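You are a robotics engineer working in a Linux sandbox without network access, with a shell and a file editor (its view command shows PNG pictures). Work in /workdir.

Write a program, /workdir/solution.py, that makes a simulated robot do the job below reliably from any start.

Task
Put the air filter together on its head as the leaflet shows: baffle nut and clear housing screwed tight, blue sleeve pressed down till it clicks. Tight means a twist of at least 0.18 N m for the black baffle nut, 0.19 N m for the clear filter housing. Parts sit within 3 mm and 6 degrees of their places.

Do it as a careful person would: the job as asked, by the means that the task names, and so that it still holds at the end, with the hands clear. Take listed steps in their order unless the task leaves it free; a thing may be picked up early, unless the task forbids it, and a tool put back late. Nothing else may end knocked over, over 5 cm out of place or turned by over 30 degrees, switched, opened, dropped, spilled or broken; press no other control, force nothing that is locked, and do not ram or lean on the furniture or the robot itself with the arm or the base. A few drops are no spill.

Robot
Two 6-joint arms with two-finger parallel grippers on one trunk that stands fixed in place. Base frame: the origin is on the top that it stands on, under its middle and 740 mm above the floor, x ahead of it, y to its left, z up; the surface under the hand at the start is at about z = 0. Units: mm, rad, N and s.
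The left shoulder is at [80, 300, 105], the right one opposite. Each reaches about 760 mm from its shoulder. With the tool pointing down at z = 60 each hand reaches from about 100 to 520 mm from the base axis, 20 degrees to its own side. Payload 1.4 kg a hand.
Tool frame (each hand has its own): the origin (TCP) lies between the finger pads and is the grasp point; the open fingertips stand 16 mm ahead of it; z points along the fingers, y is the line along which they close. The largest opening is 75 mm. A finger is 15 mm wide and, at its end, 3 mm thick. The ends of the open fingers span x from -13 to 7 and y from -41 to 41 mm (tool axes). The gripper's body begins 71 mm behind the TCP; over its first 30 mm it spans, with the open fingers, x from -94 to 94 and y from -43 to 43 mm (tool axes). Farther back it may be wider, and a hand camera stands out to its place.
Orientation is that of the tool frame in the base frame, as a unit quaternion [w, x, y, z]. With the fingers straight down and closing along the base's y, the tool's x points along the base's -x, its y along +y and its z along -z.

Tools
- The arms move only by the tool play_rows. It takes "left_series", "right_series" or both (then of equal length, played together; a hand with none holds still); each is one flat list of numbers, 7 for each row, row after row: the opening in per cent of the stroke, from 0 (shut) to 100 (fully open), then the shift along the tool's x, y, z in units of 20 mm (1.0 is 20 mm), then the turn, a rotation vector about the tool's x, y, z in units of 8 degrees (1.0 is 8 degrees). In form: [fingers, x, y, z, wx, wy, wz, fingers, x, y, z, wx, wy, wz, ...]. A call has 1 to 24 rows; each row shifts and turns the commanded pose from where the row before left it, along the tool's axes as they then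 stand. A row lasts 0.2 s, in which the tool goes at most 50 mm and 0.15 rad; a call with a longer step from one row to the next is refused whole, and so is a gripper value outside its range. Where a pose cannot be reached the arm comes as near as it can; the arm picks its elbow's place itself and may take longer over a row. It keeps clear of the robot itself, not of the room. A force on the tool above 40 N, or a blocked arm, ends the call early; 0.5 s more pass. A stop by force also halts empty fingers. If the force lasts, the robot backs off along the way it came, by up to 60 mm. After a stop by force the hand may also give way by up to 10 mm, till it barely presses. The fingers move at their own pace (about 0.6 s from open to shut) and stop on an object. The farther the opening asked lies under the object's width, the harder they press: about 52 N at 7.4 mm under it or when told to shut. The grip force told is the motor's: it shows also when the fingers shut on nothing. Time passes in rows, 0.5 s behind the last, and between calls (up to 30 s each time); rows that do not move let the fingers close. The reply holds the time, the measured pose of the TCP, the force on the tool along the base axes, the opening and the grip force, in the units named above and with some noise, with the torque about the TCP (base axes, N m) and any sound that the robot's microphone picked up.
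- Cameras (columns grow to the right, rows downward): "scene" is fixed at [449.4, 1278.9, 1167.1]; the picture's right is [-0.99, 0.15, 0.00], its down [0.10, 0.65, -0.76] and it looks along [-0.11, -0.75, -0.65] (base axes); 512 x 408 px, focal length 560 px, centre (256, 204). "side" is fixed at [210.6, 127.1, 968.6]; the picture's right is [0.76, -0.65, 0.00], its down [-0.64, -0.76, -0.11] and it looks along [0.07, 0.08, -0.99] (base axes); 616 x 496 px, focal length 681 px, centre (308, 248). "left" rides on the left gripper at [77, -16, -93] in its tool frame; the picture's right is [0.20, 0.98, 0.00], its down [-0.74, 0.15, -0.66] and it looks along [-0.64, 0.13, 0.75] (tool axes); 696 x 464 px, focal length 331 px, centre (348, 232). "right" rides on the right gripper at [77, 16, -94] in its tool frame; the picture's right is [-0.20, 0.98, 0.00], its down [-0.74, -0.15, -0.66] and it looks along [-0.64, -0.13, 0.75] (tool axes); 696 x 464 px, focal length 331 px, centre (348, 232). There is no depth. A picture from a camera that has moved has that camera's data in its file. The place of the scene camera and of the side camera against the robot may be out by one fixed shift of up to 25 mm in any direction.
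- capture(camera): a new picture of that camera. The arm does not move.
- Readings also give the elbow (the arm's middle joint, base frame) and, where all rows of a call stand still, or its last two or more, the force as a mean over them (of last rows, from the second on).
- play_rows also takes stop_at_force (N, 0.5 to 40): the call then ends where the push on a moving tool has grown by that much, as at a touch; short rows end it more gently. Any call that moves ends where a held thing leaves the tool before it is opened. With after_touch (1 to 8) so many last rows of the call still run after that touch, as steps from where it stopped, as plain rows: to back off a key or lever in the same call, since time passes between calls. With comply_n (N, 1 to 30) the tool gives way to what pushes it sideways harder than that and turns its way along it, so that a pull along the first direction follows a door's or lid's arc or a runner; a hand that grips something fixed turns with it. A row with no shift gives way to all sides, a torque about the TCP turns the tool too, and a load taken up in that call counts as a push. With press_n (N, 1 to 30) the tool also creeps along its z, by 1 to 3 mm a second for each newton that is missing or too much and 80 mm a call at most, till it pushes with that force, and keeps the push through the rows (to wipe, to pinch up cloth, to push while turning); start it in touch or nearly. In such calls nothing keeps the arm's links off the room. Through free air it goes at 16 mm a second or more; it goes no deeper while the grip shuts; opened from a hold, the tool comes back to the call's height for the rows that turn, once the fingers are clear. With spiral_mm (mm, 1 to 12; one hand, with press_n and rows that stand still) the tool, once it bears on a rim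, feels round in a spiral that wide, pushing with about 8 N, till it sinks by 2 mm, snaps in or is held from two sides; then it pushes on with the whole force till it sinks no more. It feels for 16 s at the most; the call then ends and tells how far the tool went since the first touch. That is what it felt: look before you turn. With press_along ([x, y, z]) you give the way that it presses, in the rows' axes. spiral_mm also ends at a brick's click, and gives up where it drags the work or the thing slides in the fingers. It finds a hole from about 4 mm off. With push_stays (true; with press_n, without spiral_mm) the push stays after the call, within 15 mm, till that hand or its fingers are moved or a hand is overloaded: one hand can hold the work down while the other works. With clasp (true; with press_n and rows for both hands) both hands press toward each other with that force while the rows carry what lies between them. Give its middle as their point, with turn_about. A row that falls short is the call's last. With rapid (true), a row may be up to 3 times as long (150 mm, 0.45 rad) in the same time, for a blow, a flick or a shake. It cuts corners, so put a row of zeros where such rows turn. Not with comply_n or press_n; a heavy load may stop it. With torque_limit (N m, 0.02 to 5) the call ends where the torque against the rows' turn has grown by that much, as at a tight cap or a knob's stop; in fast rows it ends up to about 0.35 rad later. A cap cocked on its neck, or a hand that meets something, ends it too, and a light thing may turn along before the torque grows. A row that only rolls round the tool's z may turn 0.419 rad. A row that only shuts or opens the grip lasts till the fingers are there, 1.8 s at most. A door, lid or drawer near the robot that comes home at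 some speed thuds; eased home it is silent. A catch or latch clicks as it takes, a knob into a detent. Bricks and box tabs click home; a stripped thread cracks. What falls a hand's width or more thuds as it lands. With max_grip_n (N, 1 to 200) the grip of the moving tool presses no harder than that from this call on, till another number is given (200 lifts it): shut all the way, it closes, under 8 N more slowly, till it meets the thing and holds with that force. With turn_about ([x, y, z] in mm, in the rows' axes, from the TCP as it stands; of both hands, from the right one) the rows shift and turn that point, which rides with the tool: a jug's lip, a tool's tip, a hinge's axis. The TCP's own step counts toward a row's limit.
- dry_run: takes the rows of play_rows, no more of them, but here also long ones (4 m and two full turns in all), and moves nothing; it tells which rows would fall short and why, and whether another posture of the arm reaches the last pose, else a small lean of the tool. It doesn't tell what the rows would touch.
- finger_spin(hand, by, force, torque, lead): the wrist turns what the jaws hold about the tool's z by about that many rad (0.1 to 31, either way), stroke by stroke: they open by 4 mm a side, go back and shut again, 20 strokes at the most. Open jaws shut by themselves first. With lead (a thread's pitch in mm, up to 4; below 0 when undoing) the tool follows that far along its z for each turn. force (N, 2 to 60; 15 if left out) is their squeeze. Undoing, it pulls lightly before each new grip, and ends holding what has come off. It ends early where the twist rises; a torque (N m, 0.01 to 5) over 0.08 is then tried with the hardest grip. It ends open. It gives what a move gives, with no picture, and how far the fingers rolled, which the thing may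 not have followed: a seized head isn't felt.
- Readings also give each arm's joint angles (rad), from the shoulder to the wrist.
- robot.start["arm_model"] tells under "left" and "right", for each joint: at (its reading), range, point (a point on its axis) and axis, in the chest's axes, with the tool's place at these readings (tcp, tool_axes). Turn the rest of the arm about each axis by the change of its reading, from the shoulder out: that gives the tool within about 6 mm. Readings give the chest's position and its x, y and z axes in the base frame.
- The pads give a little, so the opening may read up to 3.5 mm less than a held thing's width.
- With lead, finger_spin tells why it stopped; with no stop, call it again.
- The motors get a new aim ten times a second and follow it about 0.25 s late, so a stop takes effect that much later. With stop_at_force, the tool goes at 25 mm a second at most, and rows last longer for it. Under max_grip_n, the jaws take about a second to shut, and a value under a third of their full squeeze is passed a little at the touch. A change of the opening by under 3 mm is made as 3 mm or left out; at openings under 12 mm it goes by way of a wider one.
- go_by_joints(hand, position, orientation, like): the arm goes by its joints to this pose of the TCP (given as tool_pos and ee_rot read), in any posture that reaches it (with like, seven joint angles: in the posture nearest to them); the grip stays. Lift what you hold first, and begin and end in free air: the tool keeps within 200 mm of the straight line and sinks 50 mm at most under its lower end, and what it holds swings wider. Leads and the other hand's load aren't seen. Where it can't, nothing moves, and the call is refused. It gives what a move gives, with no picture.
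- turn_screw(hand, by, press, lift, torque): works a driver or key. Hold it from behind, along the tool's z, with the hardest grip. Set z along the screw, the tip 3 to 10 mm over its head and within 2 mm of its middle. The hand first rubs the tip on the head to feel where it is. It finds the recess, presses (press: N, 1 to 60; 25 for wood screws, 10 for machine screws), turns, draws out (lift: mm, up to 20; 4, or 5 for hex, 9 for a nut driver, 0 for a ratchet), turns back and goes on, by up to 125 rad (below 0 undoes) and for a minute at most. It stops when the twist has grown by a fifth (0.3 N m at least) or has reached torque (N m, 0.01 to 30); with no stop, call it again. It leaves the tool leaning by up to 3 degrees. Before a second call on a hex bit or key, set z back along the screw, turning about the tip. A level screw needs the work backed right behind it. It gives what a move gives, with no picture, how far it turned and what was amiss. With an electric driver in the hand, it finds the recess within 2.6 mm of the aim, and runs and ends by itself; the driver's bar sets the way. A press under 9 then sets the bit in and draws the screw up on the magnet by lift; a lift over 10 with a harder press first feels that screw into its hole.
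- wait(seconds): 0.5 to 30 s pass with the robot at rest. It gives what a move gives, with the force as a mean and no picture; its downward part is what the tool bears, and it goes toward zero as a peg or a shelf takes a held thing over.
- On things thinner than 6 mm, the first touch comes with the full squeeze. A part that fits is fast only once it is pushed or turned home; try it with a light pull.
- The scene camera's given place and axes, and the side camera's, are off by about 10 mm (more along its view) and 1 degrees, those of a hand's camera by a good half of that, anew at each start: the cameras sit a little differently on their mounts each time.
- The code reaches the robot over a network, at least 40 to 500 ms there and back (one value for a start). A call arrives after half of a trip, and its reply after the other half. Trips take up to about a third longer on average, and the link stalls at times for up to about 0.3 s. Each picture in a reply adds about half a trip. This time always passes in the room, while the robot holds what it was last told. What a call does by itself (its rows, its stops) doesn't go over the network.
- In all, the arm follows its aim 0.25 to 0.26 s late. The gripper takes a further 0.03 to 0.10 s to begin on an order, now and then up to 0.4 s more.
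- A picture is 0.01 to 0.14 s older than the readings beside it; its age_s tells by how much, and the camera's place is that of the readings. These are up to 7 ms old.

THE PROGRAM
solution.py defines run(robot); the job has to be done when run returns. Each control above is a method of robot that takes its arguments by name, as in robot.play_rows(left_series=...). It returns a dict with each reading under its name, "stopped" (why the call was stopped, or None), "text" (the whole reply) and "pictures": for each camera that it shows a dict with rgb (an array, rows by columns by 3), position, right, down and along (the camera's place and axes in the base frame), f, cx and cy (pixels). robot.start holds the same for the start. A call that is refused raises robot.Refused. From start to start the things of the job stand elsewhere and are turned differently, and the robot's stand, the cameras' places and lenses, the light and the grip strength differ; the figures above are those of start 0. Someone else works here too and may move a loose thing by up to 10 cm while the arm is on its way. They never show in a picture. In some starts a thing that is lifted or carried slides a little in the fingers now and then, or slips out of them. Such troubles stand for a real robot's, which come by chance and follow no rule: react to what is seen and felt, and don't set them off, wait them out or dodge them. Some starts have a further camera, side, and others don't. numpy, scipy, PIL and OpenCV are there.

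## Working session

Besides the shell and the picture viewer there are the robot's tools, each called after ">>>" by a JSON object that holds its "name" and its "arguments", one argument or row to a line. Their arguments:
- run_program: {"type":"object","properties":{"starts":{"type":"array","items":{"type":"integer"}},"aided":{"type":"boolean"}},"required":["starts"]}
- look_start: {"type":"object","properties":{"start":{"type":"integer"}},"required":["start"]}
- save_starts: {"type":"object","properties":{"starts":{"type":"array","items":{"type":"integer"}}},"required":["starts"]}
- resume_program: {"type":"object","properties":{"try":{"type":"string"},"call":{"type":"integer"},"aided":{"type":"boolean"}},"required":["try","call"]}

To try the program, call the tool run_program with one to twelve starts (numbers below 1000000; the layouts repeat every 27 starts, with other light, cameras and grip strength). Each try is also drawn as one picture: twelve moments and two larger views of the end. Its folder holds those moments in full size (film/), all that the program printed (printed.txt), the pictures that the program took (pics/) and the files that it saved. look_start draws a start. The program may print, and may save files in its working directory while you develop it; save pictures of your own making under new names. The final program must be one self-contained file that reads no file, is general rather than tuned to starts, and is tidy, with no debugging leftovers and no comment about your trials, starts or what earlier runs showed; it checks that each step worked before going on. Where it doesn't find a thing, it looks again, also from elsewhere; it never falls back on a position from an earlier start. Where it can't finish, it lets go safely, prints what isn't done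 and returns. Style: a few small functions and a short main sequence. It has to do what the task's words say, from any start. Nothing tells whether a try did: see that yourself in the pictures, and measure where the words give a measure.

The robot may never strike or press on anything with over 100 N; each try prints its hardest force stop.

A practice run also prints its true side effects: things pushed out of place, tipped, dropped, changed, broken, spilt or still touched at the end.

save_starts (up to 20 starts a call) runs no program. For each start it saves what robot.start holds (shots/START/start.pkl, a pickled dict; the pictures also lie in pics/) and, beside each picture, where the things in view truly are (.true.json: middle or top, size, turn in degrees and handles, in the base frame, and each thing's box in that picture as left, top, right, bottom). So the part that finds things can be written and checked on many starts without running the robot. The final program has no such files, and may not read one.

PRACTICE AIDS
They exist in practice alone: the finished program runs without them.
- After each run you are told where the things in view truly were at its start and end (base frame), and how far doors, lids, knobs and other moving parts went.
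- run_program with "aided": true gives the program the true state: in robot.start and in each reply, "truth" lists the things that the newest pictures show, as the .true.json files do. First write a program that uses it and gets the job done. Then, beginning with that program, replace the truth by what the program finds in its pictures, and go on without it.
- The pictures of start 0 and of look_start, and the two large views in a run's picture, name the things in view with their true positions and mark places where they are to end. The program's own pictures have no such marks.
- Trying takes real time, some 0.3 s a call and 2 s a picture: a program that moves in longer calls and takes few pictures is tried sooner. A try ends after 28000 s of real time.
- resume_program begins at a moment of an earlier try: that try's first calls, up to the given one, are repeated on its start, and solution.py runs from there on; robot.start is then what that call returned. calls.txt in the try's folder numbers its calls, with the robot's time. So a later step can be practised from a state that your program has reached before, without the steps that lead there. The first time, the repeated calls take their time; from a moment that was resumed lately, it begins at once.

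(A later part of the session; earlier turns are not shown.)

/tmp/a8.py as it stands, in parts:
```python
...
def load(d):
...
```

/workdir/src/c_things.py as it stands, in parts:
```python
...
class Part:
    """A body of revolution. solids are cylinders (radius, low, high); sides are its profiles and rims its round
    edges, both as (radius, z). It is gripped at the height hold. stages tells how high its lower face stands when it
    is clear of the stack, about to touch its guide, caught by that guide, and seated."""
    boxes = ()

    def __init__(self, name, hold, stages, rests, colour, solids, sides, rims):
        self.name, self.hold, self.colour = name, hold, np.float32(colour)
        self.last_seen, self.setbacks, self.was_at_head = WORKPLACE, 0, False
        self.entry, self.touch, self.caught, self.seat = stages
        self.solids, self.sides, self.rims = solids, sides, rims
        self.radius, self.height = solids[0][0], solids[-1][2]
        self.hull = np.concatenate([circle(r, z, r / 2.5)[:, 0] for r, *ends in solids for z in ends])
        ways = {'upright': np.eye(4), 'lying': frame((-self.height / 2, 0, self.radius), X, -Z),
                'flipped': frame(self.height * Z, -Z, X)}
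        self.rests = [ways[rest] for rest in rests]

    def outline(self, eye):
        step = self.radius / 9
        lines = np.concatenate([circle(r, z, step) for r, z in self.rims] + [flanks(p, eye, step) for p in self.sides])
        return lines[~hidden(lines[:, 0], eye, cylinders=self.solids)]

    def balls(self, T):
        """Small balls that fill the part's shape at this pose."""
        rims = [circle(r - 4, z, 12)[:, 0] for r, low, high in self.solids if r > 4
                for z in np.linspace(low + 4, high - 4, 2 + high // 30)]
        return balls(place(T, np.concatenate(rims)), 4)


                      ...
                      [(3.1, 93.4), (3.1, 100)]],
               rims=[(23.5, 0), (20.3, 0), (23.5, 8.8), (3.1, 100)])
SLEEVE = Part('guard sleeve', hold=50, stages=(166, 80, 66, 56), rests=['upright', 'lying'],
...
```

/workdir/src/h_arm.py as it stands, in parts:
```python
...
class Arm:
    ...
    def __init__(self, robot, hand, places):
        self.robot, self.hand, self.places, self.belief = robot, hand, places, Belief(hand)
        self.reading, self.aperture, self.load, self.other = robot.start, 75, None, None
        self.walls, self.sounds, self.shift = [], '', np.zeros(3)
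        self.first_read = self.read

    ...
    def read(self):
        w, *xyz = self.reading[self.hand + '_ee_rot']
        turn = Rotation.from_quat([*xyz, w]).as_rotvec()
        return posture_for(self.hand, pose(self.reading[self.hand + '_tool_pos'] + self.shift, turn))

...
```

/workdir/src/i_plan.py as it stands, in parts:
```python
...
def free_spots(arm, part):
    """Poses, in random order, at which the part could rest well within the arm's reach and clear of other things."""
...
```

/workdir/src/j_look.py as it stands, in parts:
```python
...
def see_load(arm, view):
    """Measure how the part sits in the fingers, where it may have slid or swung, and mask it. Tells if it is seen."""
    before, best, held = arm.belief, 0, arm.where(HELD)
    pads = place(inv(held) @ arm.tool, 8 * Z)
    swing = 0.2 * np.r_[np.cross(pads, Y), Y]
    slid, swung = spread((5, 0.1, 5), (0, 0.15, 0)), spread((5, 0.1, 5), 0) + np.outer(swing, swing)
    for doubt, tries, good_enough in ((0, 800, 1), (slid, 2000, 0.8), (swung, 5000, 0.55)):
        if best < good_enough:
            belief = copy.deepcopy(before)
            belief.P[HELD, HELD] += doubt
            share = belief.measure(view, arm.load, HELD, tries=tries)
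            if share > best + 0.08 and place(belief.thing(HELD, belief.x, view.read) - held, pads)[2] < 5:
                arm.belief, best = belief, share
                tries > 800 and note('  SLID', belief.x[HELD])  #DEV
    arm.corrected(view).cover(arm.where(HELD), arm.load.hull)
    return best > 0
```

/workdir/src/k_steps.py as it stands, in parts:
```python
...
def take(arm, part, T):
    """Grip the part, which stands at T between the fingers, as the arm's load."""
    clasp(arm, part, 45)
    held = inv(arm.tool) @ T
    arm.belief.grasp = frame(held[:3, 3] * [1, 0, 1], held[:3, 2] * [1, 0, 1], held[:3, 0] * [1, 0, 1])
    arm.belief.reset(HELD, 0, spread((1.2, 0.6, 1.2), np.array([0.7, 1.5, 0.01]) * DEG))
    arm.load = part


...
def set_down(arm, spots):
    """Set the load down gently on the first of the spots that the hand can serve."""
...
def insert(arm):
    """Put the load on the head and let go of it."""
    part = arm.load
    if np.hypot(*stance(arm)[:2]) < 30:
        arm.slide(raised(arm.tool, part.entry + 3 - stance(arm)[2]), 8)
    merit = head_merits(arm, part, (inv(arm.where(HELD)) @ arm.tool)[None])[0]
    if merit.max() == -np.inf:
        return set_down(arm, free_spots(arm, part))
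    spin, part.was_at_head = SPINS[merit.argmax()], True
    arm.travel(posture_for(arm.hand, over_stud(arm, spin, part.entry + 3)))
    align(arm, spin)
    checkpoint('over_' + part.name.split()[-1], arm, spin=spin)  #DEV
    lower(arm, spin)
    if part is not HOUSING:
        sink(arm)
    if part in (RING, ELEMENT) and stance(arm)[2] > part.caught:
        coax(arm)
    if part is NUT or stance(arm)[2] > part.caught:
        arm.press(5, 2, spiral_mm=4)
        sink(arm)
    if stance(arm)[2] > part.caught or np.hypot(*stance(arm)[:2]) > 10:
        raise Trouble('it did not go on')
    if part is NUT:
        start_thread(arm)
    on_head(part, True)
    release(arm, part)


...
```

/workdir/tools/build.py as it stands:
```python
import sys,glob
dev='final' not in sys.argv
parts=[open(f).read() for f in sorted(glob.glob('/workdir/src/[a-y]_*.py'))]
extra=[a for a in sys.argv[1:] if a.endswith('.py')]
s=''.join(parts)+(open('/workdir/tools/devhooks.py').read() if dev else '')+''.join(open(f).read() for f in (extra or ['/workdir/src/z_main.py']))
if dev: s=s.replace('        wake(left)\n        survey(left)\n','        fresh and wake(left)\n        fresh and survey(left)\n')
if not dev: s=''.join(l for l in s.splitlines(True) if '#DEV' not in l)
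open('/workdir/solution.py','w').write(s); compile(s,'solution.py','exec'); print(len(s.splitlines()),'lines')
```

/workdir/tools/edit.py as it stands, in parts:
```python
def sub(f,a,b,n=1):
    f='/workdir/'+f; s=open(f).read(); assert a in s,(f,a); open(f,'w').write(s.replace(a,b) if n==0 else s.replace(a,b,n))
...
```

```bash
cd /workdir && python3 - <<'EOF'
exec(open('/workdir/tools/edit.py').read())
sub('src/c_things.py','rims=[(23.5, 0), (20.3, 0), (23.5, 8.8), (3.1, 100)])','rims=[(23.5, 0), (20.3, 0), (23.5, 8.8), (6.1, 93.4)] + 3 * [(3.1, 100)])')
sub('src/c_things.py','''    edges, both as (radius, z). It is gripped at the height hold. stages tells how high its lower face stands when it
    is clear of the stack, about to touch its guide, caught by that guide, and seated."""''','''    edges, both as (radius, z); a repeated rim counts for more. It is gripped at the height hold. stages tells how high
    its lower face stands when it is clear of the stack, about to touch its guide, caught by that guide, and seated."""''')
sub('src/j_look.py','swing = 0.2 * np.r_','swing = arm.load.hold / 275 * np.r_')
sub('src/k_steps.py','''    arm.load = part
''','''    arm.load, arm.attempts = part, 0
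''')
sub('src/k_steps.py','''    """Put the load on the head and let go of it."""
    part = arm.load
''','''    """Put the load on the head and let go of it; where this grasp does not serve, set it down for another."""
    part = arm.load
    arm.attempts += 1
''')
sub('src/k_steps.py','''    if merit.max() == -np.inf:
        return set_down(arm, free_spots(arm, part))''','''    if merit.max() == -np.inf or arm.attempts > 3:
        return set_down(arm, free_spots(arm, part))''')
sub('src/h_arm.py',"self.walls, self.sounds, self.shift = [], '', np.zeros(3)","self.walls, self.sounds, self.attempts, self.shift = [], '', 0, np.zeros(3)")
EOF
python3 tools/build.py; python3 /tmp/b2.py; cat src/i_plan.py; cat tools/devhooks.py
```

```text
1675 lines
555
time 0.13416553145056373 old 18 new 14
045_start333 227_062_housing was 1 now 0 seen 1 [0.75 0.75] [ 1.  -0.2 -1.2]
045_start335 198_055_housing was 1 now 0 seen 1 [0.55 0.58] [ 0.4 -0.7  0.1]
046_start334 103_028_element was 0 now 0 seen 0 [0 0 0] [0. 0. 0.]
046_start334 133_042_element was 1 now 1 seen 1 [0.77 0.89] [ 1.6  0.6 -3. ]
046_start334 257_065_housing was 1 now 1 seen 1 [0.   0.58] [-9.  -0.8 -0.3]
046_start340 210_059_housing was 1 now 0 seen 1 [0.59 0.55] [-3.3  0.9  0.4]
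046_start343 041_014_ring was 1 now 0 seen 1 [0.65 0.55] [-3.4 -0.6 -0.5]
046_start345 192_059_housing was 1 now 0 seen 1 [0.57 0.55] [ 0.7 -0.5 -0.5]
046_start347 192_055_housing was 1 now 0 seen 1 [0.45 0.47 0.5 ] [ 1.3 -1.3 -1.1]
046_start347 196_058_housing was 1 now 0 seen 1 [0.47 0.52 0.51] [ 1.6  0.8 -1.3]
046_start350 042_016_ring was 0 now 1 seen 1 [0.53 0.63] [-3.6 -3.1 -0.6]
046_start350 228_068_housing was 1 now 0 seen 1 [0.51 0.58 0.57] [ 0.6 -0.2 -0.2]
048_start348 071_029_element was 1 now 0 seen 1 [0.75 0.79] [ 0.4 -0.4 -0.1]
048_start348 203_058_housing was 1 now 0 seen 1 [0.55 0.57] [ 1.6  0.2 -0.3]
048_start352 140_049_nut was 1 now 0 seen 1 [0.65 0.7 ] [ 0.5 -0.4  1.7]
048_start355 056_019_ring was 1 now 1 seen 1 [0.5  0.77] [ 0.5  0.3 -6.1]
048_start356 210_055_housing was 0 now 1 seen 1 [0.52 0.55 0.65] [-1.2 -0.1 -3.4]
048_start356 232_062_housing was 1 now 0 seen 1 [0.57 0.59] [ 0.6 -0.3  0. ]
048_start358 203_064_housing was 1 now 0 seen 1 [0.79 0.79] [ 1.8 -1.  -1.2]
048_start359 215_058_housing was 0 now 1 seen 1 [0.46 0.5  0.61] [ 4.6  0.7 -2.9]
048_start360 239_063_housing was 0 now 1 seen 1 [0.   0.   0.68] [ 30.2  -1.9 -19. ]
048_start360 242_066_housing was 0 now 1 seen 1 [0.   0.   0.67] [ 30.3  -1.8 -19.1]


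# ---------------------------------------------------------------- choosing grasps
# The fingers close across a part's axis. A grasp has a spin about that axis, and a tilt of the fingers against it.

TILTS = np.array([0, 7, 15, 22, 30, 37, 45, 55, 65, 77, 90, 103, 115, 125, 135]) * DEG
TILTS = np.r_[TILTS, -TILTS[1:]]
SPINS = np.arange(0, 360, 12) * DEG
HOVER, DRAG, FIRST_TURN = 85, 90, 1.0
Move = namedtuple('Move', 'merit arm tilt spin spot')


def spun(T, spin):
    return T @ pose(turn=np.multiply.outer(spin, Z))


def grasp_of(part, tilt):
    """The tool's pose in the part's frame; a flat part is held by the very tips of the fingers."""
    tilt = np.asarray(tilt, float)[..., None]
    if part.height < 20:
        hold = np.where(np.cos(tilt) < 0, part.height - part.hold, part.hold)
        pad = (1 + 5 * np.sin(tilt) * np.sign(np.cos(tilt))) * X + 16 * Z
    else:
        hold, pad = part.hold, 8 * Z - X
    return pose(hold * Z, -tilt * Y) @ DOWN @ pose(-pad)


def gape(part):
    return min(2 * part.radius + 18, 75)


def merits(arm, part, ways, shut=False):
    """How good each of these ways (rows of tool poses) is for the hand; -inf where it cannot be gone."""
    q, own = posture_for(arm.hand, ways), tool_balls(arm.hand, 0 if shut else gape(part))
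    ease = arm.slack(q).min(-1)
    heights = ways[..., 2, :3] @ own[:, :3].T + ways[..., 2, 3:] - own[:, 3]
    above = (heights + np.where(own[:, 2] > -20, 20, 0)).min((-1, -2))
    merit, fit = np.full(ease.shape, -np.inf), (ease > 0.04) & (heights.min((-1, -2)) > 0.3) & (above > 3)
    if fit.any():
        room = np.minimum(clearance(arm.hand, q[fit], own, arm.bodies(part)).min(-1), above[fit])
        cost = 12 / np.clip(room, 1, 20) + 0.1 / np.minimum(ease[fit], 0.25) + 0.1 * np.abs(q[fit][:, 0, 5])
        merit[fit] = np.where(room > 3, -cost - 4 * np.abs(ways[fit][:, 0, 2, 1]), -np.inf)
    return merit


def tools_at(T, grasps):
    """The tool's poses for a part at T, by grasp and by spin."""
    return spun(T, SPINS) @ grasps[:, None]


def reach_merits(arm, part, T, grasps):
    """By grasp and spin: how good it is to come along the fingers to a part at T, and to see it meanwhile."""
    tools = tools_at(T, grasps)
    line = place(tools, 16 * Z + np.outer(SHARES[:6], arm.belief.mount[:3, 3] - 16 * Z))
    view = np.minimum.reduce([gap(place(inv(B), line), body).min(-1) for body, B in arm.bodies(part)])
    return merits(arm, part, backed(tools[:, :, None], np.array([0, 30, HOVER]))) - np.clip(10 - view, 0, 15) / 4


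def head_merits(arm, part, grasps):
    """By grasp and spin: how good it is to see the held part, to lower it onto the head and to start its thread."""
    steep = unit((grasps @ arm.belief.mount)[:, :3, 3])[:, 2:]
    unseen = 20 * np.maximum(0.6 - steep, 0) * (not part.sides)
    stops = [(part.entry + 3, 0), ((part.entry + part.seat) / 2, 0), (part.seat, 0)]
    stops += [(part.seat, -FIRST_TURN / 2), (part.seat, -FIRST_TURN)] * (part is NUT)
    ways = [tools_at(spun(raised(arm.places[FIXTURE], z), turn), grasps) for z, turn in stops]
    return merits(arm, part, np.stack(ways, 2)) - unseen


def best_move(arm, part, take, put, spot=None):
    """The best tilt for taking and putting; after setbacks, chance has a growing say."""
    take = take - part.setbacks / 4 * np.add.outer(*(RANDOM.exponential(size=n) for n in take.shape))
    total = take.max(1) + put.max(1) - 0.6 * np.abs(TILTS)
    k = total.argmax()
    return Move(total[k], arm, TILTS[k], SPINS[take[k].argmax()], spot)


def free_spots(arm, part):
    """Poses, in random order, at which the part could rest well within the arm's reach and clear of other things."""
    swing, out = RANDOM.uniform(-1.3, 0.7, 300) * SIDES[arm.hand], RANDOM.uniform(230, 480, 300)
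    points = BASES[arm.hand] * [1, 1, 0] + np.column_stack([out * np.cos(swing), out * np.sin(swing), 0 * out])
    room = np.minimum.reduce([gap(place(inv(T), points + 30 * Z), body) for body, T in arm.bodies(part)])
    spots = on_table(points + np.outer(RANDOM.uniform(0, 2 * np.pi, 300), Z))
    free = spots[room > 35 + max(part.radius, part.height / 2)]
    return [spot @ rest for spot, rest in zip(free, itertools.cycle(part.rests))]


def plan_move(taker, part, arm):
    """How the taker can bring the part to the head, or else to a spot from where the arm can."""
    grasps = grasp_of(part, TILTS)
    take, head = reach_merits(taker, part, arm.places[part], grasps), head_merits(arm, part, grasps)
    best = best_move(taker, part, take, head if taker is arm else head - np.inf)
    for tried, spot in enumerate(free_spots(arm, part)[:120] if take.max() > -np.inf else ()):
        if best.merit > -9 - tried / 10:
            break
        first = best_move(taker, part, take, reach_merits(taker, part, spot, grasps), spot)
        second = best_move(arm, part, reach_merits(arm, part, spot, grasps), head)
        best = max(best, first._replace(merit=first.merit + second.merit), key=lambda move: move.merit)
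    return best


def pulls(part, T):
    """Where shut fingers can set in, and their shift, to rake a part from behind or to roll a lying one from above."""
    middle, hull, r = middle_of(part, T) * [1, 1, 0], place(T, part.hull), part.radius
    rakes = [(middle + way * (((hull - middle) @ way).min() - 12) + 6 * Z, DRAG * way)
             for way in spun(np.eye(4), SPINS)[:, :3, 1]]
    rolls = [(middle - 0.4 * r * way + (2 * r + 3) * Z, 2 * r * way) for way in np.cross(T[:3, 2], [Z, -Z])]
    return np.array(rakes + rolls * int(T[2, 2] == 0)).swapaxes(0, 1)


def plan_drag(arm, part):
    """A pose of the shut fingers at the part, and the shift by which they pull it to a nearer or freer place."""
    T, fingers = arm.places[part], tool_balls(arm.hand, 0)
    starts, shifts = pulls(part, T)
    lanes = middle_of(part, T) + shifts[:, None] * np.r_[0, SHARES][:, None]
    room = np.minimum.reduce([gap(place(inv(B), lanes), body) for body, B in arm.bodies(part)]) - part.radius
    far = np.linalg.norm((lanes[:, -1] - BASES[arm.hand])[:, :2], axis=1)
    gain = np.minimum(room[:, -1], 60) - np.maximum(far - 450, 0) + RANDOM.normal(0, 2 * part.setbacks, len(far))
    leans = pose(turn=RANDOM.uniform((-1, -0.7, 0), (0.5, 0.7, 0), (600, 3)))
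    hooks = backed(leans @ spun(DOWN, RANDOM.choice(4, 600) * np.pi / 2), 16)
    for k in [k for k in np.argsort(-gain) if room[k].min() >= min(5, room[k, 0])]:
        touches = frame(starts[k], Z, np.cross(shifts[k], Z)) @ hooks
        tools = pose([40 * Z, 0 * Z, shifts[k] / 2, shifts[k]]) @ touches[:, None]
        apart = (gap(place(inv(T) @ tools[:, :2], fingers[:, :3]), part) - fingers[:, 3]).min((1, 2)) > 1
        merit = np.where(apart, merits(arm, part, tools, shut=True), -np.inf)
        if merit.max() > -np.inf:
            return touches[merit.argmax()], shifts[k]
    raise Trouble('it cannot be reached')


def plan_stroke(arm, part, T):
    """The tilt, first spin and length of the longest clockwise stroke on a part at T."""
    tilts = TILTS[np.abs(TILTS) < 50 * DEG]
    free = merits(arm, part, tools_at(T, grasp_of(part, tilts))[:, :, None]) > -6
    steps = np.cumprod([np.roll(free, k, 1) for k in range(len(SPINS))], 0).sum(0) - 1
    row, first = np.unravel_index(np.argmax(steps - 3 * np.abs(tilts)[:, None]), steps.shape)
    return tilts[row], SPINS[first], steps[row, first] * SPINS[1]

import pickle as _pk, os as _os, time as _time
np.set_printoptions(precision=2, suppress=True, linewidth=200)
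_NOW = [0]; _LOG = [None]; _N = [0]; _CALLS = [0]
def note(*a):
    if _LOG[0] is None: _LOG[0] = open('log.txt', 'w')
    print(*a, file=_LOG[0], flush=True)
def trace(arm, control, arguments):
    _CALLS[0] += 1
    r, h = arm.reading, arm.hand; T = arm.tool
    opts = ' '.join(f'{k}={np.round(v, 2)}' for k, v in arguments.items() if 'series' not in k and k not in ('hand', 'press_along', 'turn_about'))
    n = sum(len(v) // 7 for k, v in arguments.items() if 'series' in k)
    extra = {k: v for k, v in r.items() if k not in ('t', 'text', 'stopped', 'pictures', 'truth') and not k.startswith(('left_', 'right_', 'chest')) and 'joints allow' not in k}
    held = ''
    if arm.load is not None and FIXTURE in arm.places and arm.belief.P[HEAD, HEAD].any():
        rel = inv(arm.where(HEAD)) @ arm.where(HELD)
        if np.hypot(*rel[:2, 3]) < 30: held = 'rel %s' % rel[:3, 3].round(1)
    note(f'#{_CALLS[0]} t={r["t"]:.0f} {h[0]} {control[:6]}{n} {opts}', T[:3, 3].round(1), held, 'F', *r[h + '_force'], 'M', *r[h + '_moment'], 'op', r[h + '_opening'], r[h + '_finger_force'], (r['stopped'] or '')[:110], extra or '')
    spy(arm, r)
    if control != 'play_rows':
        note('   TEXT', ' | '.join(l for l in r['text'].split('\n') if not l.startswith(('left_', 'right_', 'chest', 't:')) and 'joints allow' not in l))
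def sketch(view, thing, prior, fit):
    _os.makedirs('fits', exist_ok=True)
    im = cv2.resize(view.rgb.astype(np.uint8), None, fx=2, fy=2, interpolation=cv2.INTER_CUBIC)
    for T, c in ((prior, (255, 0, 255)), (fit.pose, (0, 255, 0))):
        uv = view.project(T, thing.outline(view.eye(T))[:, 0])
        for u, f in zip(uv, view.sample(view.free, uv)):
            if np.abs(u).max() < 3000: cv2.circle(im, tuple(int(round(2 * k + .5)) for k in u), 1, c if f else (255, 0, 0), -1 if c[1] else 1) if c[1] else cv2.circle(im, tuple(int(round(2 * k + .5)) for k in u), 0, c, -1)
    name = f'fits/{_CALLS[0]:03d}_{_N[0]:03d}_{thing.name.split()[-1]}'; _N[0] += 1
    cv2.imwrite(name + '.jpg', im[..., ::-1], [1, 90])
    _pk.dump(dict(rgb=view.rgb.astype(np.uint8), f=view.f, camera=view.camera, free=np.packbits(view.free), prior=prior, pose=fit.pose, share=fit.share), open(name + '.pkl', 'wb')) if KEEP[0] else None
KEEP = [True]
def keep(view, part, s):
    if _CALLS[0] < 27: return
    _os.makedirs('fits', exist_ok=True)
    _pk.dump(dict(rgb=view.rgb.astype(np.uint8), f=view.f, camera=view.camera, free=np.packbits(view.free), known=np.packbits(view.known | (view.free > 9)), prior=s.pose, pose=s.pose, share=s.score), open(f'fits/{_CALLS[0]:03d}_sight_{part.name.split()[-1]}.pkl', 'wb'))
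_TRUE = {}
def spy(arm, reply):
    for t in reply.get('truth') or ():
        if arm.load is None and FIXTURE.mounted and t['name'].endswith(FIXTURE.mounted[-1].name) and t['name'] in _TRUE and (_TRUE[t['name']]['centre'], _TRUE[t['name']]['tilt']) != (t['centre'], t['tilt']): note('    NOW', t['name'], t['centre'], 'tilt', t['tilt'])
        _TRUE[t['name']] = t
        if arm.load is not None and t['name'].endswith(arm.load.name) and FIXTURE.mounted:
            stud = [v for k, v in _TRUE.items() if k.endswith(FIXTURE.mounted[-1].name)]
            d = np.array(t['centre']) - np.array(stud[0]['centre']) * [1, 1, 0]
            held = arm.where(HELD); b = place(held, arm.load.height / 2 * Z) - arm.where(HEAD)[:3, 3]
            if np.hypot(*d[:2]) < 30: note('    TRUTH middle', d, 'tilt', t['tilt'], 'believed', b.round(1), 'tilt %.1f' % (angle(held[:3, 2], Z) / DEG), 'lower face', (held[:3, 3] - arm.where(HEAD)[:3, 3]).round(1))
    return reply
def _things(): return {t.name if hasattr(t, 'name') else 'leaflet': t for t in (*PARTS, FIXTURE, LEAFLET)}
def checkpoint(tag, left, **more):
    names = {id(t): n for n, t in _things().items()}
    arms = [dict(belief=a.belief.__dict__, aperture=a.aperture, load=a.load and a.load.name, **{k: v for k, v in a.__dict__.items() if k in ('shift', 'first_read')}) for a in (left, left.other)]
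    _pk.dump(dict(arms=arms, places={names[id(t)]: T for t, T in left.places.items()}, mounted=[p.name for p in FIXTURE.mounted], calls=_CALLS[0], now=_NOW[0], more=more), open(f'ck_{tag}.pkl', 'wb'))
    note('CHECKPOINT', tag, 'call', _CALLS[0])
def restore(path, left):
    d, things = _pk.load(open(path, 'rb')), _things()
    left.places.update({things[n]: T for n, T in d['places'].items()})
    _NOW[0] = d.get('now', len(d['mounted'])); FIXTURE.mounted = tuple(things[n] for n in d['mounted']); _CALLS[0] = d['calls']
    for a, s in zip((left, left.other), d['arms']):
        a.belief.__dict__.update(s.pop('belief')); a.load = things.get(s.pop('load')); a.__dict__.update(s); BASES[a.hand] += a.shift
    stand = left.places[LEAFLET] @ inv(LEAFLET_FACE); left.other.walls = [wall_behind(stand, 'right')]
    return d['more']
def resumed(left, to_do):
    if left.robot.start['t'] > 1 and _os.path.exists('/workdir/resume.txt'):
        path, *code = min(open('/workdir/resume.txt').read().strip().split('\n\n'), key=lambda b: abs(float((b.split('#t=') + ['0'])[1].split()[0]) - left.robot.start['t'])).split('\n'); restore(path, left); del to_do[:_NOW[0]]; exec('\n'.join(code), dict(globals(), left=left, to_do=to_do)); return True
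```

```bash
cd /workdir && sed -i 's/or arm.attempts > 3:/or arm.attempts % 4 == 0:/' src/k_steps.py && python3 tools/build.py
```

```text
1675 lines
```

>>> {"name": "run_program", "arguments": {
  "starts": [361,362,363,364,365,366,367,368,369,370,371,372]
}}

```text
start 361: the program ran to its end; ended at 678 s after 355 calls; force stops 0; side effects: none; picture: runs/049_start361/film.png
truly, at the start (base frame, mm): white swirl ring middle [365.0, 379.0, 5.0], turned 59.0 degrees; bronze filter element middle [272.0, 2.0, 16.0], turned -164.0 degrees; black baffle nut middle [355.0, 66.0, 6.0], turned -16.0 degrees; clear filter housing middle [393.0, 160.0, 23.0], turned 146.0 degrees; blue guard sleeve middle [539.0, 288.0, 31.0], turned 85.0 degrees; filter leaflet middle [470.0, -84.0, 133.0], turned -136.0 degrees; green pane middle [701.0, 607.0, 21.0], turned -135.0 degrees
truly, at the end (base frame, mm): white swirl ring middle [287.0, 158.0, 71.0], turned 3.0 degrees; bronze filter element middle [288.0, 158.0, 92.0], turned -146.0 degrees; black baffle nut middle [288.0, 158.0, 114.0], turned -120.0 degrees; clear filter housing middle [288.0, 158.0, 106.0], turned 38.0 degrees; blue guard sleeve middle [288.0, 158.0, 87.0], turned 45.0 degrees; filter leaflet middle [470.0, -84.0, 133.0], turned -136.0 degrees
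filter housing: it stands elsewhere

start 362: the program ran to its end; ended at 607 s after 323 calls; force stops 0; side effects: none; picture: runs/049_start362/film.png
truly, at the start (base frame, mm): white swirl ring middle [513.0, 229.0, 5.0], turned -168.0 degrees; bronze filter element middle [164.0, 246.0, 16.0], turned -148.0 degrees; black baffle nut middle [304.0, 242.0, 6.0], turned -123.0 degrees; clear filter housing middle [251.0, -61.0, 23.0], turned -151.0 degrees; blue guard sleeve middle [213.0, 122.0, 31.0], turned 34.0 degrees; filter leaflet middle [547.0, -67.0, 133.0], turned -139.0 degrees
truly, at the end (base frame, mm): white swirl ring middle [359.0, 158.0, 71.0], turned 178.0 degrees; bronze filter element middle [358.0, 158.0, 92.0], turned 172.0 degrees; black baffle nut middle [359.0, 158.0, 114.0], turned 101.0 degrees; clear filter housing middle [359.0, 158.0, 106.0], turned 12.0 degrees; blue guard sleeve middle [359.0, 158.0, 87.0], turned 43.0 degrees; filter leaflet middle [547.0, -67.0, 133.0], turned -139.0 degrees

start 363: the program ran to its end; ended at 721 s after 349 calls; force stops 0; side effects: none; picture: runs/049_start363/film.png
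truly, at the start (base frame, mm): white swirl ring middle [427.0, 79.0, 5.0], turned 45.0 degrees; bronze filter element middle [187.0, -44.0, 16.0], turned 16.0 degrees; black baffle nut middle [457.0, 290.0, 6.0], turned -15.0 degrees; clear filter housing middle [318.0, 55.0, 23.0], turned 79.0 degrees; blue guard sleeve middle [271.0, 349.0, 31.0], turned 51.0 degrees; filter leaflet middle [532.0, -71.0, 133.0], turned -133.0 degrees
truly, at the end (base frame, mm): white swirl ring middle [358.0, 158.0, 71.0], turned 43.0 degrees; bronze filter element middle [358.0, 158.0, 92.0], turned 56.0 degrees; black baffle nut middle [359.0, 158.0, 114.0], turned 159.0 degrees; clear filter housing middle [359.0, 158.0, 106.0], turned 83.0 degrees; blue guard sleeve middle [359.0, 158.0, 87.0], turned -5.0 degrees; filter leaflet middle [532.0, -71.0, 133.0], turned -133.0 degrees
guard sleeve: it has been moved
guard sleeve: it is no longer in its place

start 364: the program ran to its end; ended at 593 s after 344 calls; force stops 0; side effects: none; picture: runs/049_start364/film.png
truly, at the start (base frame, mm): white swirl ring middle [504.0, 332.0, 5.0], turned 95.0 degrees; bronze filter element middle [415.0, 32.0, 16.0], turned 47.0 degrees; black baffle nut middle [205.0, 217.0, 6.0], turned 142.0 degrees; clear filter housing middle [130.0, -114.0, 23.0], turned -85.0 degrees; blue guard sleeve middle [168.0, 12.0, 31.0], turned -11.0 degrees; filter leaflet middle [540.0, -93.0, 133.0], turned -131.0 degrees; green pane middle [701.0, 536.0, 21.0], turned -135.0 degrees
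truly, at the end (base frame, mm): white swirl ring middle [288.0, 87.0, 71.0], turned 59.0 degrees; bronze filter element middle [288.0, 87.0, 92.0], turned 68.0 degrees; black baffle nut middle [288.0, 87.0, 114.0], turned 7.0 degrees; clear filter housing middle [288.0, 87.0, 106.0], turned -13.0 degrees; blue guard sleeve middle [288.0, 87.0, 87.0], turned 21.0 degrees; filter leaflet middle [540.0, -93.0, 133.0], turned -131.0 degrees
baffle nut: it has been moved
baffle nut: it is no longer in its place

start 365: the program ran to its end; ended at 638 s after 326 calls; force stops 0; side effects: none; picture: runs/049_start365/film.png
truly, at the start (base frame, mm): white swirl ring middle [364.0, 19.0, 5.0], turned -35.0 degrees; bronze filter element middle [442.0, 55.0, 16.0], turned 155.0 degrees; black baffle nut middle [215.0, 200.0, 6.0], turned -55.0 degrees; clear filter housing middle [285.0, -49.0, 23.0], turned 116.0 degrees; blue guard sleeve middle [518.0, 225.0, 31.0], turned 136.0 degrees; filter leaflet middle [471.0, -154.0, 133.0], turned -129.0 degrees; green pane middle [737.0, 571.0, 21.0], turned -135.0 degrees
truly, at the end (base frame, mm): white swirl ring middle [324.0, 122.0, 71.0], turned -38.0 degrees; bronze filter element middle [323.0, 122.0, 92.0], turned 128.0 degrees; black baffle nut middle [323.0, 122.0, 114.0], turned 119.0 degrees; clear filter housing middle [323.0, 122.0, 106.0], turned 69.0 degrees; blue guard sleeve middle [323.0, 122.0, 87.0], turned 110.0 degrees; filter leaflet middle [471.0, -154.0, 133.0], turned -129.0 degrees

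start 366: the program ran to its end; ended at 620 s after 328 calls; force stops 0; side effects: none; picture: runs/049_start366/film.png
truly, at the start (base frame, mm): white swirl ring middle [254.0, 362.0, 5.0], turned -96.0 degrees; bronze filter element middle [448.0, 362.0, 16.0], turned -130.0 degrees; black baffle nut middle [402.0, 283.0, 6.0], turned 66.0 degrees; clear filter housing middle [154.0, 76.0, 23.0], turned 128.0 degrees; blue guard sleeve middle [368.0, 429.0, 31.0], turned 152.0 degrees; filter leaflet middle [535.0, 28.0, 133.0], turned -127.0 degrees
truly, at the end (base frame, mm): white swirl ring middle [324.0, 193.0, 71.0], turned -160.0 degrees; bronze filter element middle [323.0, 193.0, 92.0], turned -169.0 degrees; black baffle nut middle [323.0, 193.0, 114.0], turned -122.0 degrees; clear filter housing middle [323.0, 193.0, 106.0], turned 59.0 degrees; blue guard sleeve middle [323.0, 193.0, 87.0], turned 101.0 degrees; filter leaflet middle [535.0, 28.0, 133.0], turned -127.0 degrees

start 367: the program ran to its end; ended at 702 s after 332 calls; force stops 0; side effects: none; picture: runs/049_start367/film.png
truly, at the start (base frame, mm): white swirl ring middle [400.0, 37.0, 5.0], turned 123.0 degrees; bronze filter element middle [126.0, 179.0, 16.0], turned 159.0 degrees; black baffle nut middle [503.0, 159.0, 6.0], turned 116.0 degrees; clear filter housing middle [343.0, 245.0, 23.0], turned -44.0 degrees; blue guard sleeve middle [404.0, 350.0, 31.0], turned -83.0 degrees; filter leaflet middle [546.0, -83.0, 133.0], turned -142.0 degrees
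truly, at the end (base frame, mm): white swirl ring middle [358.0, 158.0, 71.0], turned 132.0 degrees; bronze filter element middle [358.0, 157.0, 92.0], turned 153.0 degrees; black baffle nut middle [359.0, 158.0, 114.0], turned -35.0 degrees; clear filter housing middle [359.0, 158.0, 106.0], turned 31.0 degrees; blue guard sleeve middle [359.0, 158.0, 87.0], turned -129.0 degrees; filter leaflet middle [546.0, -83.0, 133.0], turned -142.0 degrees
filter housing: it slipped out of the fingers

start 368: the program ran to its end; ended at 668 s after 312 calls; force stops 0; side effects: none; picture: runs/049_start368/film.png
truly, at the start (base frame, mm): white swirl ring middle [430.0, 167.0, 5.0], turned -28.0 degrees; bronze filter element middle [285.0, 284.0, 16.0], turned 40.0 degrees; black baffle nut middle [417.0, 347.0, 6.0], turned 75.0 degrees; clear filter housing middle [101.0, 122.0, 23.0], turned 156.0 degrees; blue guard sleeve middle [404.0, 77.0, 31.0], turned -18.0 degrees; filter leaflet middle [532.0, -29.0, 133.0], turned -140.0 degrees; green pane middle [701.0, 536.0, 21.0], turned -135.0 degrees
truly, at the end (base frame, mm): white swirl ring middle [288.0, 87.0, 71.0], turned -68.0 degrees; bronze filter element middle [287.0, 87.0, 92.0], turned 0.0 degrees; black baffle nut middle [288.0, 87.0, 114.0], turned -137.0 degrees; clear filter housing middle [288.0, 87.0, 106.0], turned 105.0 degrees; blue guard sleeve middle [288.0, 87.0, 87.0], turned -10.0 degrees; filter leaflet middle [532.0, -29.0, 133.0], turned -140.0 degrees

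start 369: the program ran to its end; ended at 622 s after 325 calls; force stops 0; side effects: none; picture: runs/049_start369/film.png
truly, at the start (base frame, mm): white swirl ring middle [351.0, 339.0, 5.0], turned 52.0 degrees; bronze filter element middle [156.0, 35.0, 16.0], turned -53.0 degrees; black baffle nut middle [529.0, 274.0, 6.0], turned 13.0 degrees; clear filter housing middle [234.0, 74.0, 23.0], turned -120.0 degrees; blue guard sleeve middle [197.0, 198.0, 31.0], turned -40.0 degrees; filter leaflet middle [548.0, -44.0, 133.0], turned -137.0 degrees
truly, at the end (base frame, mm): white swirl ring middle [359.0, 158.0, 71.0], turned 12.0 degrees; bronze filter element middle [359.0, 157.0, 92.0], turned 56.0 degrees; black baffle nut middle [359.0, 158.0, 114.0], turned -176.0 degrees; clear filter housing middle [359.0, 158.0, 106.0], turned 10.0 degrees; blue guard sleeve middle [359.0, 158.0, 87.0], turned -55.0 degrees; filter leaflet middle [548.0, -44.0, 133.0], turned -137.0 degrees
filter element: it has been moved
filter element: it is no longer in its place

start 370: the program ran to its end; ended at 597 s after 354 calls; force stops 0; side effects: none; picture: runs/049_start370/film.png
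truly, at the start (base frame, mm): white swirl ring middle [586.0, 350.0, 5.0], turned 128.0 degrees; bronze filter element middle [444.0, 259.0, 16.0], turned 9.0 degrees; black baffle nut middle [235.0, 167.0, 6.0], turned 160.0 degrees; clear filter housing middle [233.0, -99.0, 23.0], turned 45.0 degrees; blue guard sleeve middle [239.0, 48.0, 31.0], turned -25.0 degrees; filter leaflet middle [612.0, -28.0, 133.0], turned -131.0 degrees
truly, at the end (base frame, mm): white swirl ring middle [359.0, 158.0, 71.0], turned -129.0 degrees; bronze filter element middle [358.0, 158.0, 92.0], turned -18.0 degrees; black baffle nut middle [359.0, 158.0, 114.0], turned 10.0 degrees; clear filter housing middle [359.0, 158.0, 106.0], turned 50.0 degrees; blue guard sleeve middle [359.0, 158.0, 87.0], turned -3.0 degrees; filter leaflet middle [612.0, -28.0, 133.0], turned -131.0 degrees

start 371: the program ran to its end; ended at 618 s after 338 calls; force stops 0; side effects: none; picture: runs/049_start371/film.png
truly, at the start (base frame, mm): white swirl ring middle [438.0, 271.0, 5.0], turned -169.0 degrees; bronze filter element middle [307.0, 224.0, 16.0], turned -49.0 degrees; black baffle nut middle [365.0, 343.0, 6.0], turned -22.0 degrees; clear filter housing middle [114.0, -23.0, 23.0], turned -26.0 degrees; blue guard sleeve middle [632.0, 185.0, 31.0], turned -31.0 degrees; filter leaflet middle [490.0, -79.0, 133.0], turned -136.0 degrees
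truly, at the end (base frame, mm): white swirl ring middle [359.0, 158.0, 71.0], turned 164.0 degrees; bronze filter element middle [358.0, 158.0, 92.0], turned -28.0 degrees; black baffle nut middle [359.0, 158.0, 114.0], turned 138.0 degrees; clear filter housing middle [359.0, 158.0, 106.0], turned 74.0 degrees; blue guard sleeve middle [359.0, 158.0, 87.0], turned -44.0 degrees; filter leaflet middle [490.0, -79.0, 133.0], turned -136.0 degrees

start 372: the program ran to its end; ended at 574 s after 318 calls; force stops 0; side effects: none; picture: runs/049_start372/film.png
truly, at the start (base frame, mm): white swirl ring middle [125.0, 174.0, 5.0], turned 77.0 degrees; bronze filter element middle [105.0, 39.0, 16.0], turned -42.0 degrees; black baffle nut middle [247.0, 224.0, 6.0], turned -6.0 degrees; clear filter housing middle [269.0, -191.0, 23.0], turned 165.0 degrees; blue guard sleeve middle [364.0, 129.0, 31.0], turned 165.0 degrees; filter leaflet middle [549.0, 39.0, 133.0], turned -82.0 degrees; green pane middle [217.0, 675.0, 21.0], turned -90.0 degrees
truly, at the end (base frame, mm): white swirl ring middle [242.0, 65.0, 71.0], turned 56.0 degrees; bronze filter element middle [242.0, 65.0, 92.0], turned -25.0 degrees; black baffle nut middle [242.0, 65.0, 114.0], turned 163.0 degrees; clear filter housing middle [242.0, 65.0, 106.0], turned 103.0 degrees; blue guard sleeve middle [242.0, 65.0, 87.0], turned 146.0 degrees; filter leaflet middle [549.0, 39.0, 133.0], turned -82.0 degrees
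```

```bash
cd /workdir; grep -h -c "" runs/049_*/log.txt | tr '\n' ' '; grep -E "TROUBLE|SLID|DRAG|slipped|left the tool" runs/049_*/log.txt | cut -c1-200; grep -E "share 0\.[0-3]" runs/049_*/log.txt | cut -c1-150
```

```text
523 467 516 513 463 476 496 451 481 510 493 470 runs/049_start361/log.txt:  SLID [-0.48  0.55  0.13  0.    0.08  0.  ]
runs/049_start361/log.txt:TROUBLE filter housing it stands elsewhere
runs/049_start362/log.txt:  SLID [ 2.45 -0.15 -0.8  -0.   -0.02 -0.  ]
runs/049_start363/log.txt:  SLID [ 1.43  0.17 -1.51 -0.    0.06  0.  ]
runs/049_start363/log.txt:TROUBLE guard sleeve it has been moved
runs/049_start363/log.txt:TROUBLE guard sleeve it is no longer in its place
runs/049_start364/log.txt:TROUBLE baffle nut it has been moved
runs/049_start364/log.txt:TROUBLE baffle nut it is no longer in its place
runs/049_start367/log.txt:#188 t=424 l play_r24  [309.5 234.3 155.9]  F 2.1 -0.8 1.5 M -0.04 0.01 0.06 op 15.0 0.0 stopped in row 5 (left hand): the held thing left the tool; the commanded pose is now
runs/049_start367/log.txt:TROUBLE filter housing it slipped out of the fingers
runs/049_start367/log.txt:  SLID [-3.13  0.25 -0.77 -0.   -0.01 -0.  ]
runs/049_start367/log.txt:  SLID [ 0.04  0.21  0.53  0.   -0.08  0.  ]
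runs/049_start367/log.txt:  SLID [ 0.86 -0.63 -7.29 -0.01  0.    0.  ]
runs/049_start367/log.txt:  SLID [ 3.21 -0.38 -7.09 -0.01  0.    0.  ]
runs/049_start369/log.txt:TROUBLE filter element it has been moved
runs/049_start369/log.txt:TROUBLE filter element it is no longer in its place
runs/049_start371/log.txt:  SLID [13.38  0.47  0.99  0.   -0.11  0.  ]
runs/049_start372/log.txt:  SLID [ 1.01  0.08 -2.16  0.   -0.01 -0.  ]
runs/049_start361/log.txt:  measure swirl ring share 0.39 [ 0.43  0.06  0.14 -0.01  0.14 -0.  ] chi 2
runs/049_start361/log.txt:  measure filter head share 0.00 [0. 0. 0. 0. 0. 0.] chi 0
runs/049_start361/log.txt:  measure filter head share 0.00 [ 0. -0.  0.  0.  0.  0.] chi 0
runs/049_start362/log.txt:  measure filter head share 0.20 [ 0.86  1.93 -0.57  0.26 -0.09  0.12] chi 1
runs/049_start362/log.txt:  measure filter head share 0.20 [-0.62  0.9  -0.46  0.13  0.09 -0.01] chi 0
runs/049_start363/log.txt:  measure filter head share 0.00 [ 0.  0.  0. -0.  0.  0.] chi 0
runs/049_start363/log.txt:  measure filter head share 0.00 [-0. -0.  0.  0. -0.  0.] chi 0
runs/049_start363/log.txt:  measure guard sleeve share 0.11 [ 4.16 -5.14  0.52 -0.55 -0.5  -0.21] chi 12
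runs/049_start364/log.txt:  measure baffle nut share 0.10 [ 6.56 -2.19  1.51 -0.25 -0.67  0.02] chi 7
runs/049_start365/log.txt:  measure filter head share 0.00 [ 0.  0.  0.  0.  0. -0.] chi 0
runs/049_start365/log.txt:  measure filter head share 0.00 [ 0.  0.  0.  0. -0.  0.] chi 0
runs/049_start365/log.txt:  measure filter head share 0.03 [-0.55  0.72 -0.33  0.1   0.07 -0.02] chi 0
runs/049_start365/log.txt:  measure filter head share 0.10 [ 0.43  1.64 -0.57  0.23 -0.05  0.07] chi 0
runs/049_start366/log.txt:  measure filter head share 0.00 [ 0.  0.  0.  0. -0.  0.] chi 0
runs/049_start366/log.txt:  measure filter head share 0.00 [ 0. -0.  0. -0. -0. -0.] chi 0
runs/049_start366/log.txt:  measure filter head share 0.32 [ 0.07  0.66 -0.04  0.08 -0.02 -0.  ] chi 0
runs/049_start367/log.txt:  measure filter head share 0.00 [ 0.  0.  0. -0.  0.  0.] chi 0
runs/049_start367/log.txt:  measure filter head share 0.00 [ 0.  0. -0.  0.  0.  0.] chi 0
runs/049_start367/log.txt:  measure filter head share 0.35 [-0.11  1.56 -0.41  0.2   0.02  0.02] chi 0
runs/049_start368/log.txt:  measure filter head share 0.35 [-0.08 -1.79  1.44 -0.34 -0.    0.05] chi 1
runs/049_start368/log.txt:  measure filter head share 0.33 [ 0.09 -1.86  1.44 -0.34 -0.02  0.06] chi 1
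runs/049_start369/log.txt:  measure filter element share 0.04 [ 4.01 -3.63  1.85 -0.49 -0.43  0.08] chi 6
runs/049_start369/log.txt:  measure filter head share 0.38 [-0.91  0.11 -0.21  0.02  0.14 -0.02] chi 0
runs/049_start370/log.txt:  measure filter head share 0.00 [ 0.  0.  0. -0.  0.  0.] chi 0
runs/049_start370/log.txt:  measure filter head share 0.00 [ 0.  0. -0.  0.  0.  0.] chi 0
runs/049_start370/log.txt:  measure filter head share 0.18 [-0.57  1.32 -0.61  0.19  0.08  0.01] chi 0
runs/049_start370/log.txt:  measure filter head share 0.18 [-1.85  0.34 -0.5   0.07  0.25 -0.11] chi 1
runs/049_start371/log.txt:  measure filter housing share 0.33 [11.16  0.2   1.92 -0.02 -1.57  0.  ] chi 5
runs/049_start371/log.txt:  measure filter housing share 0.36 [ 0.15  0.15  0.    0.04 -0.19 -0.  ] chi 1
runs/049_start371/log.txt:  measure filter housing share 0.39 [ 1.61  0.12  0.1   0.12 -0.52 -0.  ] chi 0
runs/049_start371/log.txt:  measure filter head share 0.00 [-0.  0. -0.  0.  0.  0.] chi 0
runs/049_start371/log.txt:  measure filter head share 0.00 [ 0.  0.  0.  0. -0.  0.] chi 0
runs/049_start371/log.txt:  measure filter head share 0.00 [ 0. -0.  0.  0.  0. -0.] chi 0
runs/049_start371/log.txt:  measure filter head share 0.00 [ 0. -0.  0.  0. -0. -0.] chi 0
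runs/049_start372/log.txt:  measure filter head share 0.25 [ 0.93  0.23 -0.29  0.04 -0.13  0.04] chi 0
runs/049_start372/log.txt:  measure filter head share 0.28 [ 0.87  0.16 -0.24  0.03 -0.12  0.04] chi 0
```

```bash
cd /workdir && cat src/e_kin.py src/f_route.py; cat tools/build.py
```

```text
# ---------------------------------------------------------------- kinematics and collision model
# A posture is the six joint angles of either arm; all functions take stacks of them.

BASES = {hand: np.array([60., 300 * side, 105]) for hand, side in SIDES.items()}
LIMITS = np.array([(-2.58, -1.535, 0.035, -1.535, 0.035, -2.059), (2.58, 2.059, 3.054, 1.535, 3.106, 2.059)])
SHOULDER, UPPER_ARM, FOREARM, WRIST, KINK, TOOL = 20, 264, 252.3, 74, 0.2402, np.array([44, 0, 166.2])
DOWN = np.diag([-1., 1, -1, 1])


def hinge(shift, axis, turn):
    """Poses shifted so far and turned about the coordinate axis 0, 1 or 2."""
    T = np.tile(pose(shift), np.shape(turn) + (1, 1))
    i, j = (axis + 1) % 3, (axis + 2) % 3
    T[..., i, i] = T[..., j, j] = np.cos(turn)
    T[..., j, i], T[..., i, j] = np.sin(turn), -np.sin(turn)
    return T


def links(hand, q):
    """The poses of the upper arm, the forearm, the wrist, the hand before its roll and the tool."""
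    q = np.moveaxis(q, -1, 0)
    upper = hinge(BASES[hand], 2, -q[0]) @ hinge(SHOULDER * X, 1, q[1])
    fore = upper @ hinge(UPPER_ARM * Z, 1, q[2] - KINK)
    wrist = fore @ hinge(FOREARM * Z, 1, q[3] + KINK)
    neck = wrist @ hinge(WRIST * Z, 0, np.pi / 2 - q[4])
    return upper, fore, wrist, neck, neck @ hinge(0 * Z, 2, -q[5]) @ pose(TOOL)


def tool_at(hand, q):
    return links(hand, q)[-1]


def corner_angle(a, b, opposite):
    return np.arccos(np.clip((a ** 2 + b ** 2 - opposite ** 2) / (2 * a * b), -1, 1))


def posture_for(hand, T):
    """The posture for a tool pose; out of reach, the elbow is stretched beyond its limit."""
    w = T[..., :3, 3] - T[..., :3, :3] @ TOOL - BASES[hand]
    swing = -np.arctan2(w[..., 1], w[..., 0])
    M = hinge(0 * Z, 2, swing) @ T
    pitch = np.arctan2(M[..., 0, 2], M[..., 2, 2]) % (2 * np.pi)
    out, up = np.hypot(w[..., 0], w[..., 1]) - SHOULDER - WRIST * np.sin(pitch), w[..., 2] - WRIST * np.cos(pitch)
    far = np.hypot(out, up)
    lift = np.arctan2(out, up) - corner_angle(UPPER_ARM, far, FOREARM)
    bend = np.pi + KINK - corner_angle(UPPER_ARM, FOREARM, far)
    return np.stack([swing, lift, bend, pitch - lift - bend, np.arccos(np.clip(-M[..., 1, 2], -1, 1)),
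                     -np.arctan2(M[..., 1, 0], M[..., 1, 1])], -1)


def slack(q):
    """How far the posture is from a joint's limit or a stretched elbow."""
    return np.minimum(np.minimum(q - LIMITS[0], LIMITS[1] - q).min(-1), (q[..., 2] - KINK - 0.15) / 3)


def balls(points, radius):
    return np.column_stack([points, np.full(len(points), radius)])


FINGER_BALLS = np.array([(-3, 1.5, 14, 2), (5, 1.5, 14, 2), (-14, 2, 2, 2), (4, 3, 0, 3), (-8, 4, -12, 4),
                         (-26, 4, -12, 3), (2, 7, -22, 5), (-38, 6, -26, 4), (-18, 8, -30, 7), (-1, 11, -38, 8),
                         (-50, 9, -42, 7), (-25, 13, -50, 11), (-4, 14, -55, 11), (-50, 14, -58, 11),
                         (-74, 12, -60, 10)])
HAND_BALLS = np.vstack([balls(grid((-79, -55, -31, -7), (-29, 0, 29), [-86]), 17),
                        balls(grid([-44], [0], (-120, -155)), 34),
                        [(10, -8, -125, 14), (35, -12, -120, 12), (60, -15, -114, 12), (88, -18, -106, 22)]])
LINK_BALLS = [balls(np.outer(np.linspace(90, UPPER_ARM, 5), Z), 40), balls(np.outer(np.linspace(0, FOREARM, 7), Z), 36),
              balls(np.outer([0, WRIST / 2], Z), 40), balls([(0, 0, 0), (-58, 0, 0)], 38)]


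def tool_balls(hand, opening):
    fingers = FINGER_BALLS + [0, opening / 2, 0, 0]
    return np.vstack([fingers, fingers * [1, -1, 1, 1], HAND_BALLS * [1, SIDES[hand], 1, 1]])


def gap(points, body):
    """The signed distance of points from a body's boxes and its cylinders round z."""
    def beyond(axis, low, high):
        return np.abs(points[..., axis] - (low + high) / 2) - (high - low) / 2

    radial, gaps = np.hypot(points[..., 0], points[..., 1]), []
    sides = [[beyond(k, low[k], high[k]) for k in range(3)] for low, high in body.boxes]
    sides += [[radial - r, beyond(2, low, high)] for r, low, high in body.solids]
    for side in sides:
        gaps.append(np.sqrt(sum(np.maximum(s, 0) ** 2 for s in side)) + np.minimum(np.maximum.reduce(side), 0))
    return np.minimum.reduce(gaps)


def pieces(body):
    """The corners of each of a body's boxes and the rims of each of its cylinders."""
    rims = [np.vstack([circle(r, z, 10)[:, 0] for z in ends]) for r, *ends in body.solids]
    return [grid(*zip(*box)) for box in body.boxes] + rims


Body = namedtuple('Body', 'boxes solids')
LEAFLET = Body(boxes=(((-218, -4, -10), (218, 301, 6)),), solids=())
WALL = Body([((-2000, 0, 0), (2000, 1000, 2000))], [])
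MAST = [(Body([], [(52, 0, 50), (42, 50, 105)]), np.eye(4)), (Body([], [(25, 0, 800)]), frame(90 * Z, (-1, 0, 3), X))]
ARM_FOOT, ARM_LINK = Body([((-40, -104, -105), (40, 104, -101))], [(50, -105, 45)]), Body([], [(38, 0, UPPER_ARM)])
ARM_HAND = Body([((-96, -64, -100), (10, 64, 16)), ((-140, -45, -270), (-5, 45, -100)),
                 ((-5, -36, -135), (105, 36, -88))], [])


def clearance(hand, q, carried, bodies):
    """The least room between the arm, with these balls on its tool, and the bodies or its own upper arm."""
    frames, sets = links(hand, q), LINK_BALLS + [carried]
    points = np.concatenate([place(T, s[:, :3]) for T, s in zip(frames, sets)], -2)
    radii = np.concatenate(sets)[:, 3]
    own = np.minimum(gap(place(inv(frames[0]) @ frames[-1], carried[:, :3]), ARM_LINK),
                     gap(points[..., -len(carried):, :] - BASES[hand], ARM_FOOT)) - carried[:, 3]
    return np.minimum.reduce([(gap(place(inv(T), points), body) - radii).min(-1) for body, T in bodies] + [own.min(-1)])


# ---------------------------------------------------------------- routes

HIGH = np.array([0, -0.05, 1.29, 1.48, np.pi / 2, 0])
ABOVE_PARTS = (Body([((-2000, -2000, -500), (2000, 2000, 45))], []), np.eye(4))
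TABLE = (Body([((-2000, -2000, -500), (2000, 2000, 0))], []), np.eye(4))
RANDOM = np.random.default_rng(0)
SHARES = np.linspace(0.1, 1, 10)


def through(corners, steps):
    """Postures along straight legs in joint space; corners is (..., number of corners, 6)."""
    share = np.linspace(0, 1, steps + 1)[1:, None]
    legs = corners[..., :-1, None, :] * (1 - share) + corners[..., 1:, None, :] * share
    return legs.reshape(corners.shape[:-2] + (-1, 6))


def route(hand, start, goal, carried, bodies, room=30):
    """The corners of a short way that keeps this much room (near its ends, what they leave), and its shortfall."""
    ends = np.array([start, goal])
    places = tool_at(hand, ends)[:, :3, 3]

    def shortfall(corners, steps):
        q = through(corners, steps)
        away = np.linalg.norm(tool_at(hand, q)[..., None, :3, 3] - places, axis=-1)
        misses = []
        for group in (bodies, [ABOVE_PARTS]):
            need = np.minimum((clearance(hand, ends, carried, group) - 3 + 0.2 * away).min(-1), room)
            misses.append((need - clearance(hand, q, carried, group)).max(-1))
        return np.maximum(np.maximum(*misses), 0)

    best = ends, shortfall(ends, 40)
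    for wide in np.linspace(0.15, 1.3, 10):
        if best[1] == 0:
            break
        along = np.sort(RANDOM.uniform(-0.2, 1.2, (24, 2, 1)).clip(0, 1), 1)
        vias = start + along * (goal - start)
        vias[..., 1:4] += (HIGH - vias)[..., 1:4] * RANDOM.uniform(0.3, 1, (24, 2, 1)) * min(wide, 1)
        vias = np.clip(vias + RANDOM.normal(0, 0.25 * wide, vias.shape), *(LIMITS + [[0.1], [-0.1]]))
        vias[..., 2] = np.maximum(vias[..., 2], KINK + 0.4)
        ways = np.concatenate([np.tile(start, (24, 1, 1)), vias, np.tile(goal, (24, 1, 1))], 1)
        way = ways[np.argmin(20 * shortfall(ways, 10) + np.abs(np.diff(ways, axis=1)).sum((1, 2)))]
        best = min(best, (way, shortfall(way, 25)), key=lambda found: found[1])
    return best
import sys,glob
dev='final' not in sys.argv
parts=[open(f).read() for f in sorted(glob.glob('/workdir/src/[a-y]_*.py'))]
extra=[a for a in sys.argv[1:] if a.endswith('.py')]
s=''.join(parts)+(open('/workdir/tools/devhooks.py').read() if dev else '')+''.join(open(f).read() for f in (extra or ['/workdir/src/z_main.py']))
if dev: s=s.replace('        wake(left)\n        survey(left)\n','        fresh and wake(left)\n        fresh and survey(left)\n')
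if not dev: s=''.join(l for l in s.splitlines(True) if '#DEV' not in l)
open('/workdir/solution.py','w').write(s); compile(s,'solution.py','exec'); print(len(s.splitlines()),'lines')
```

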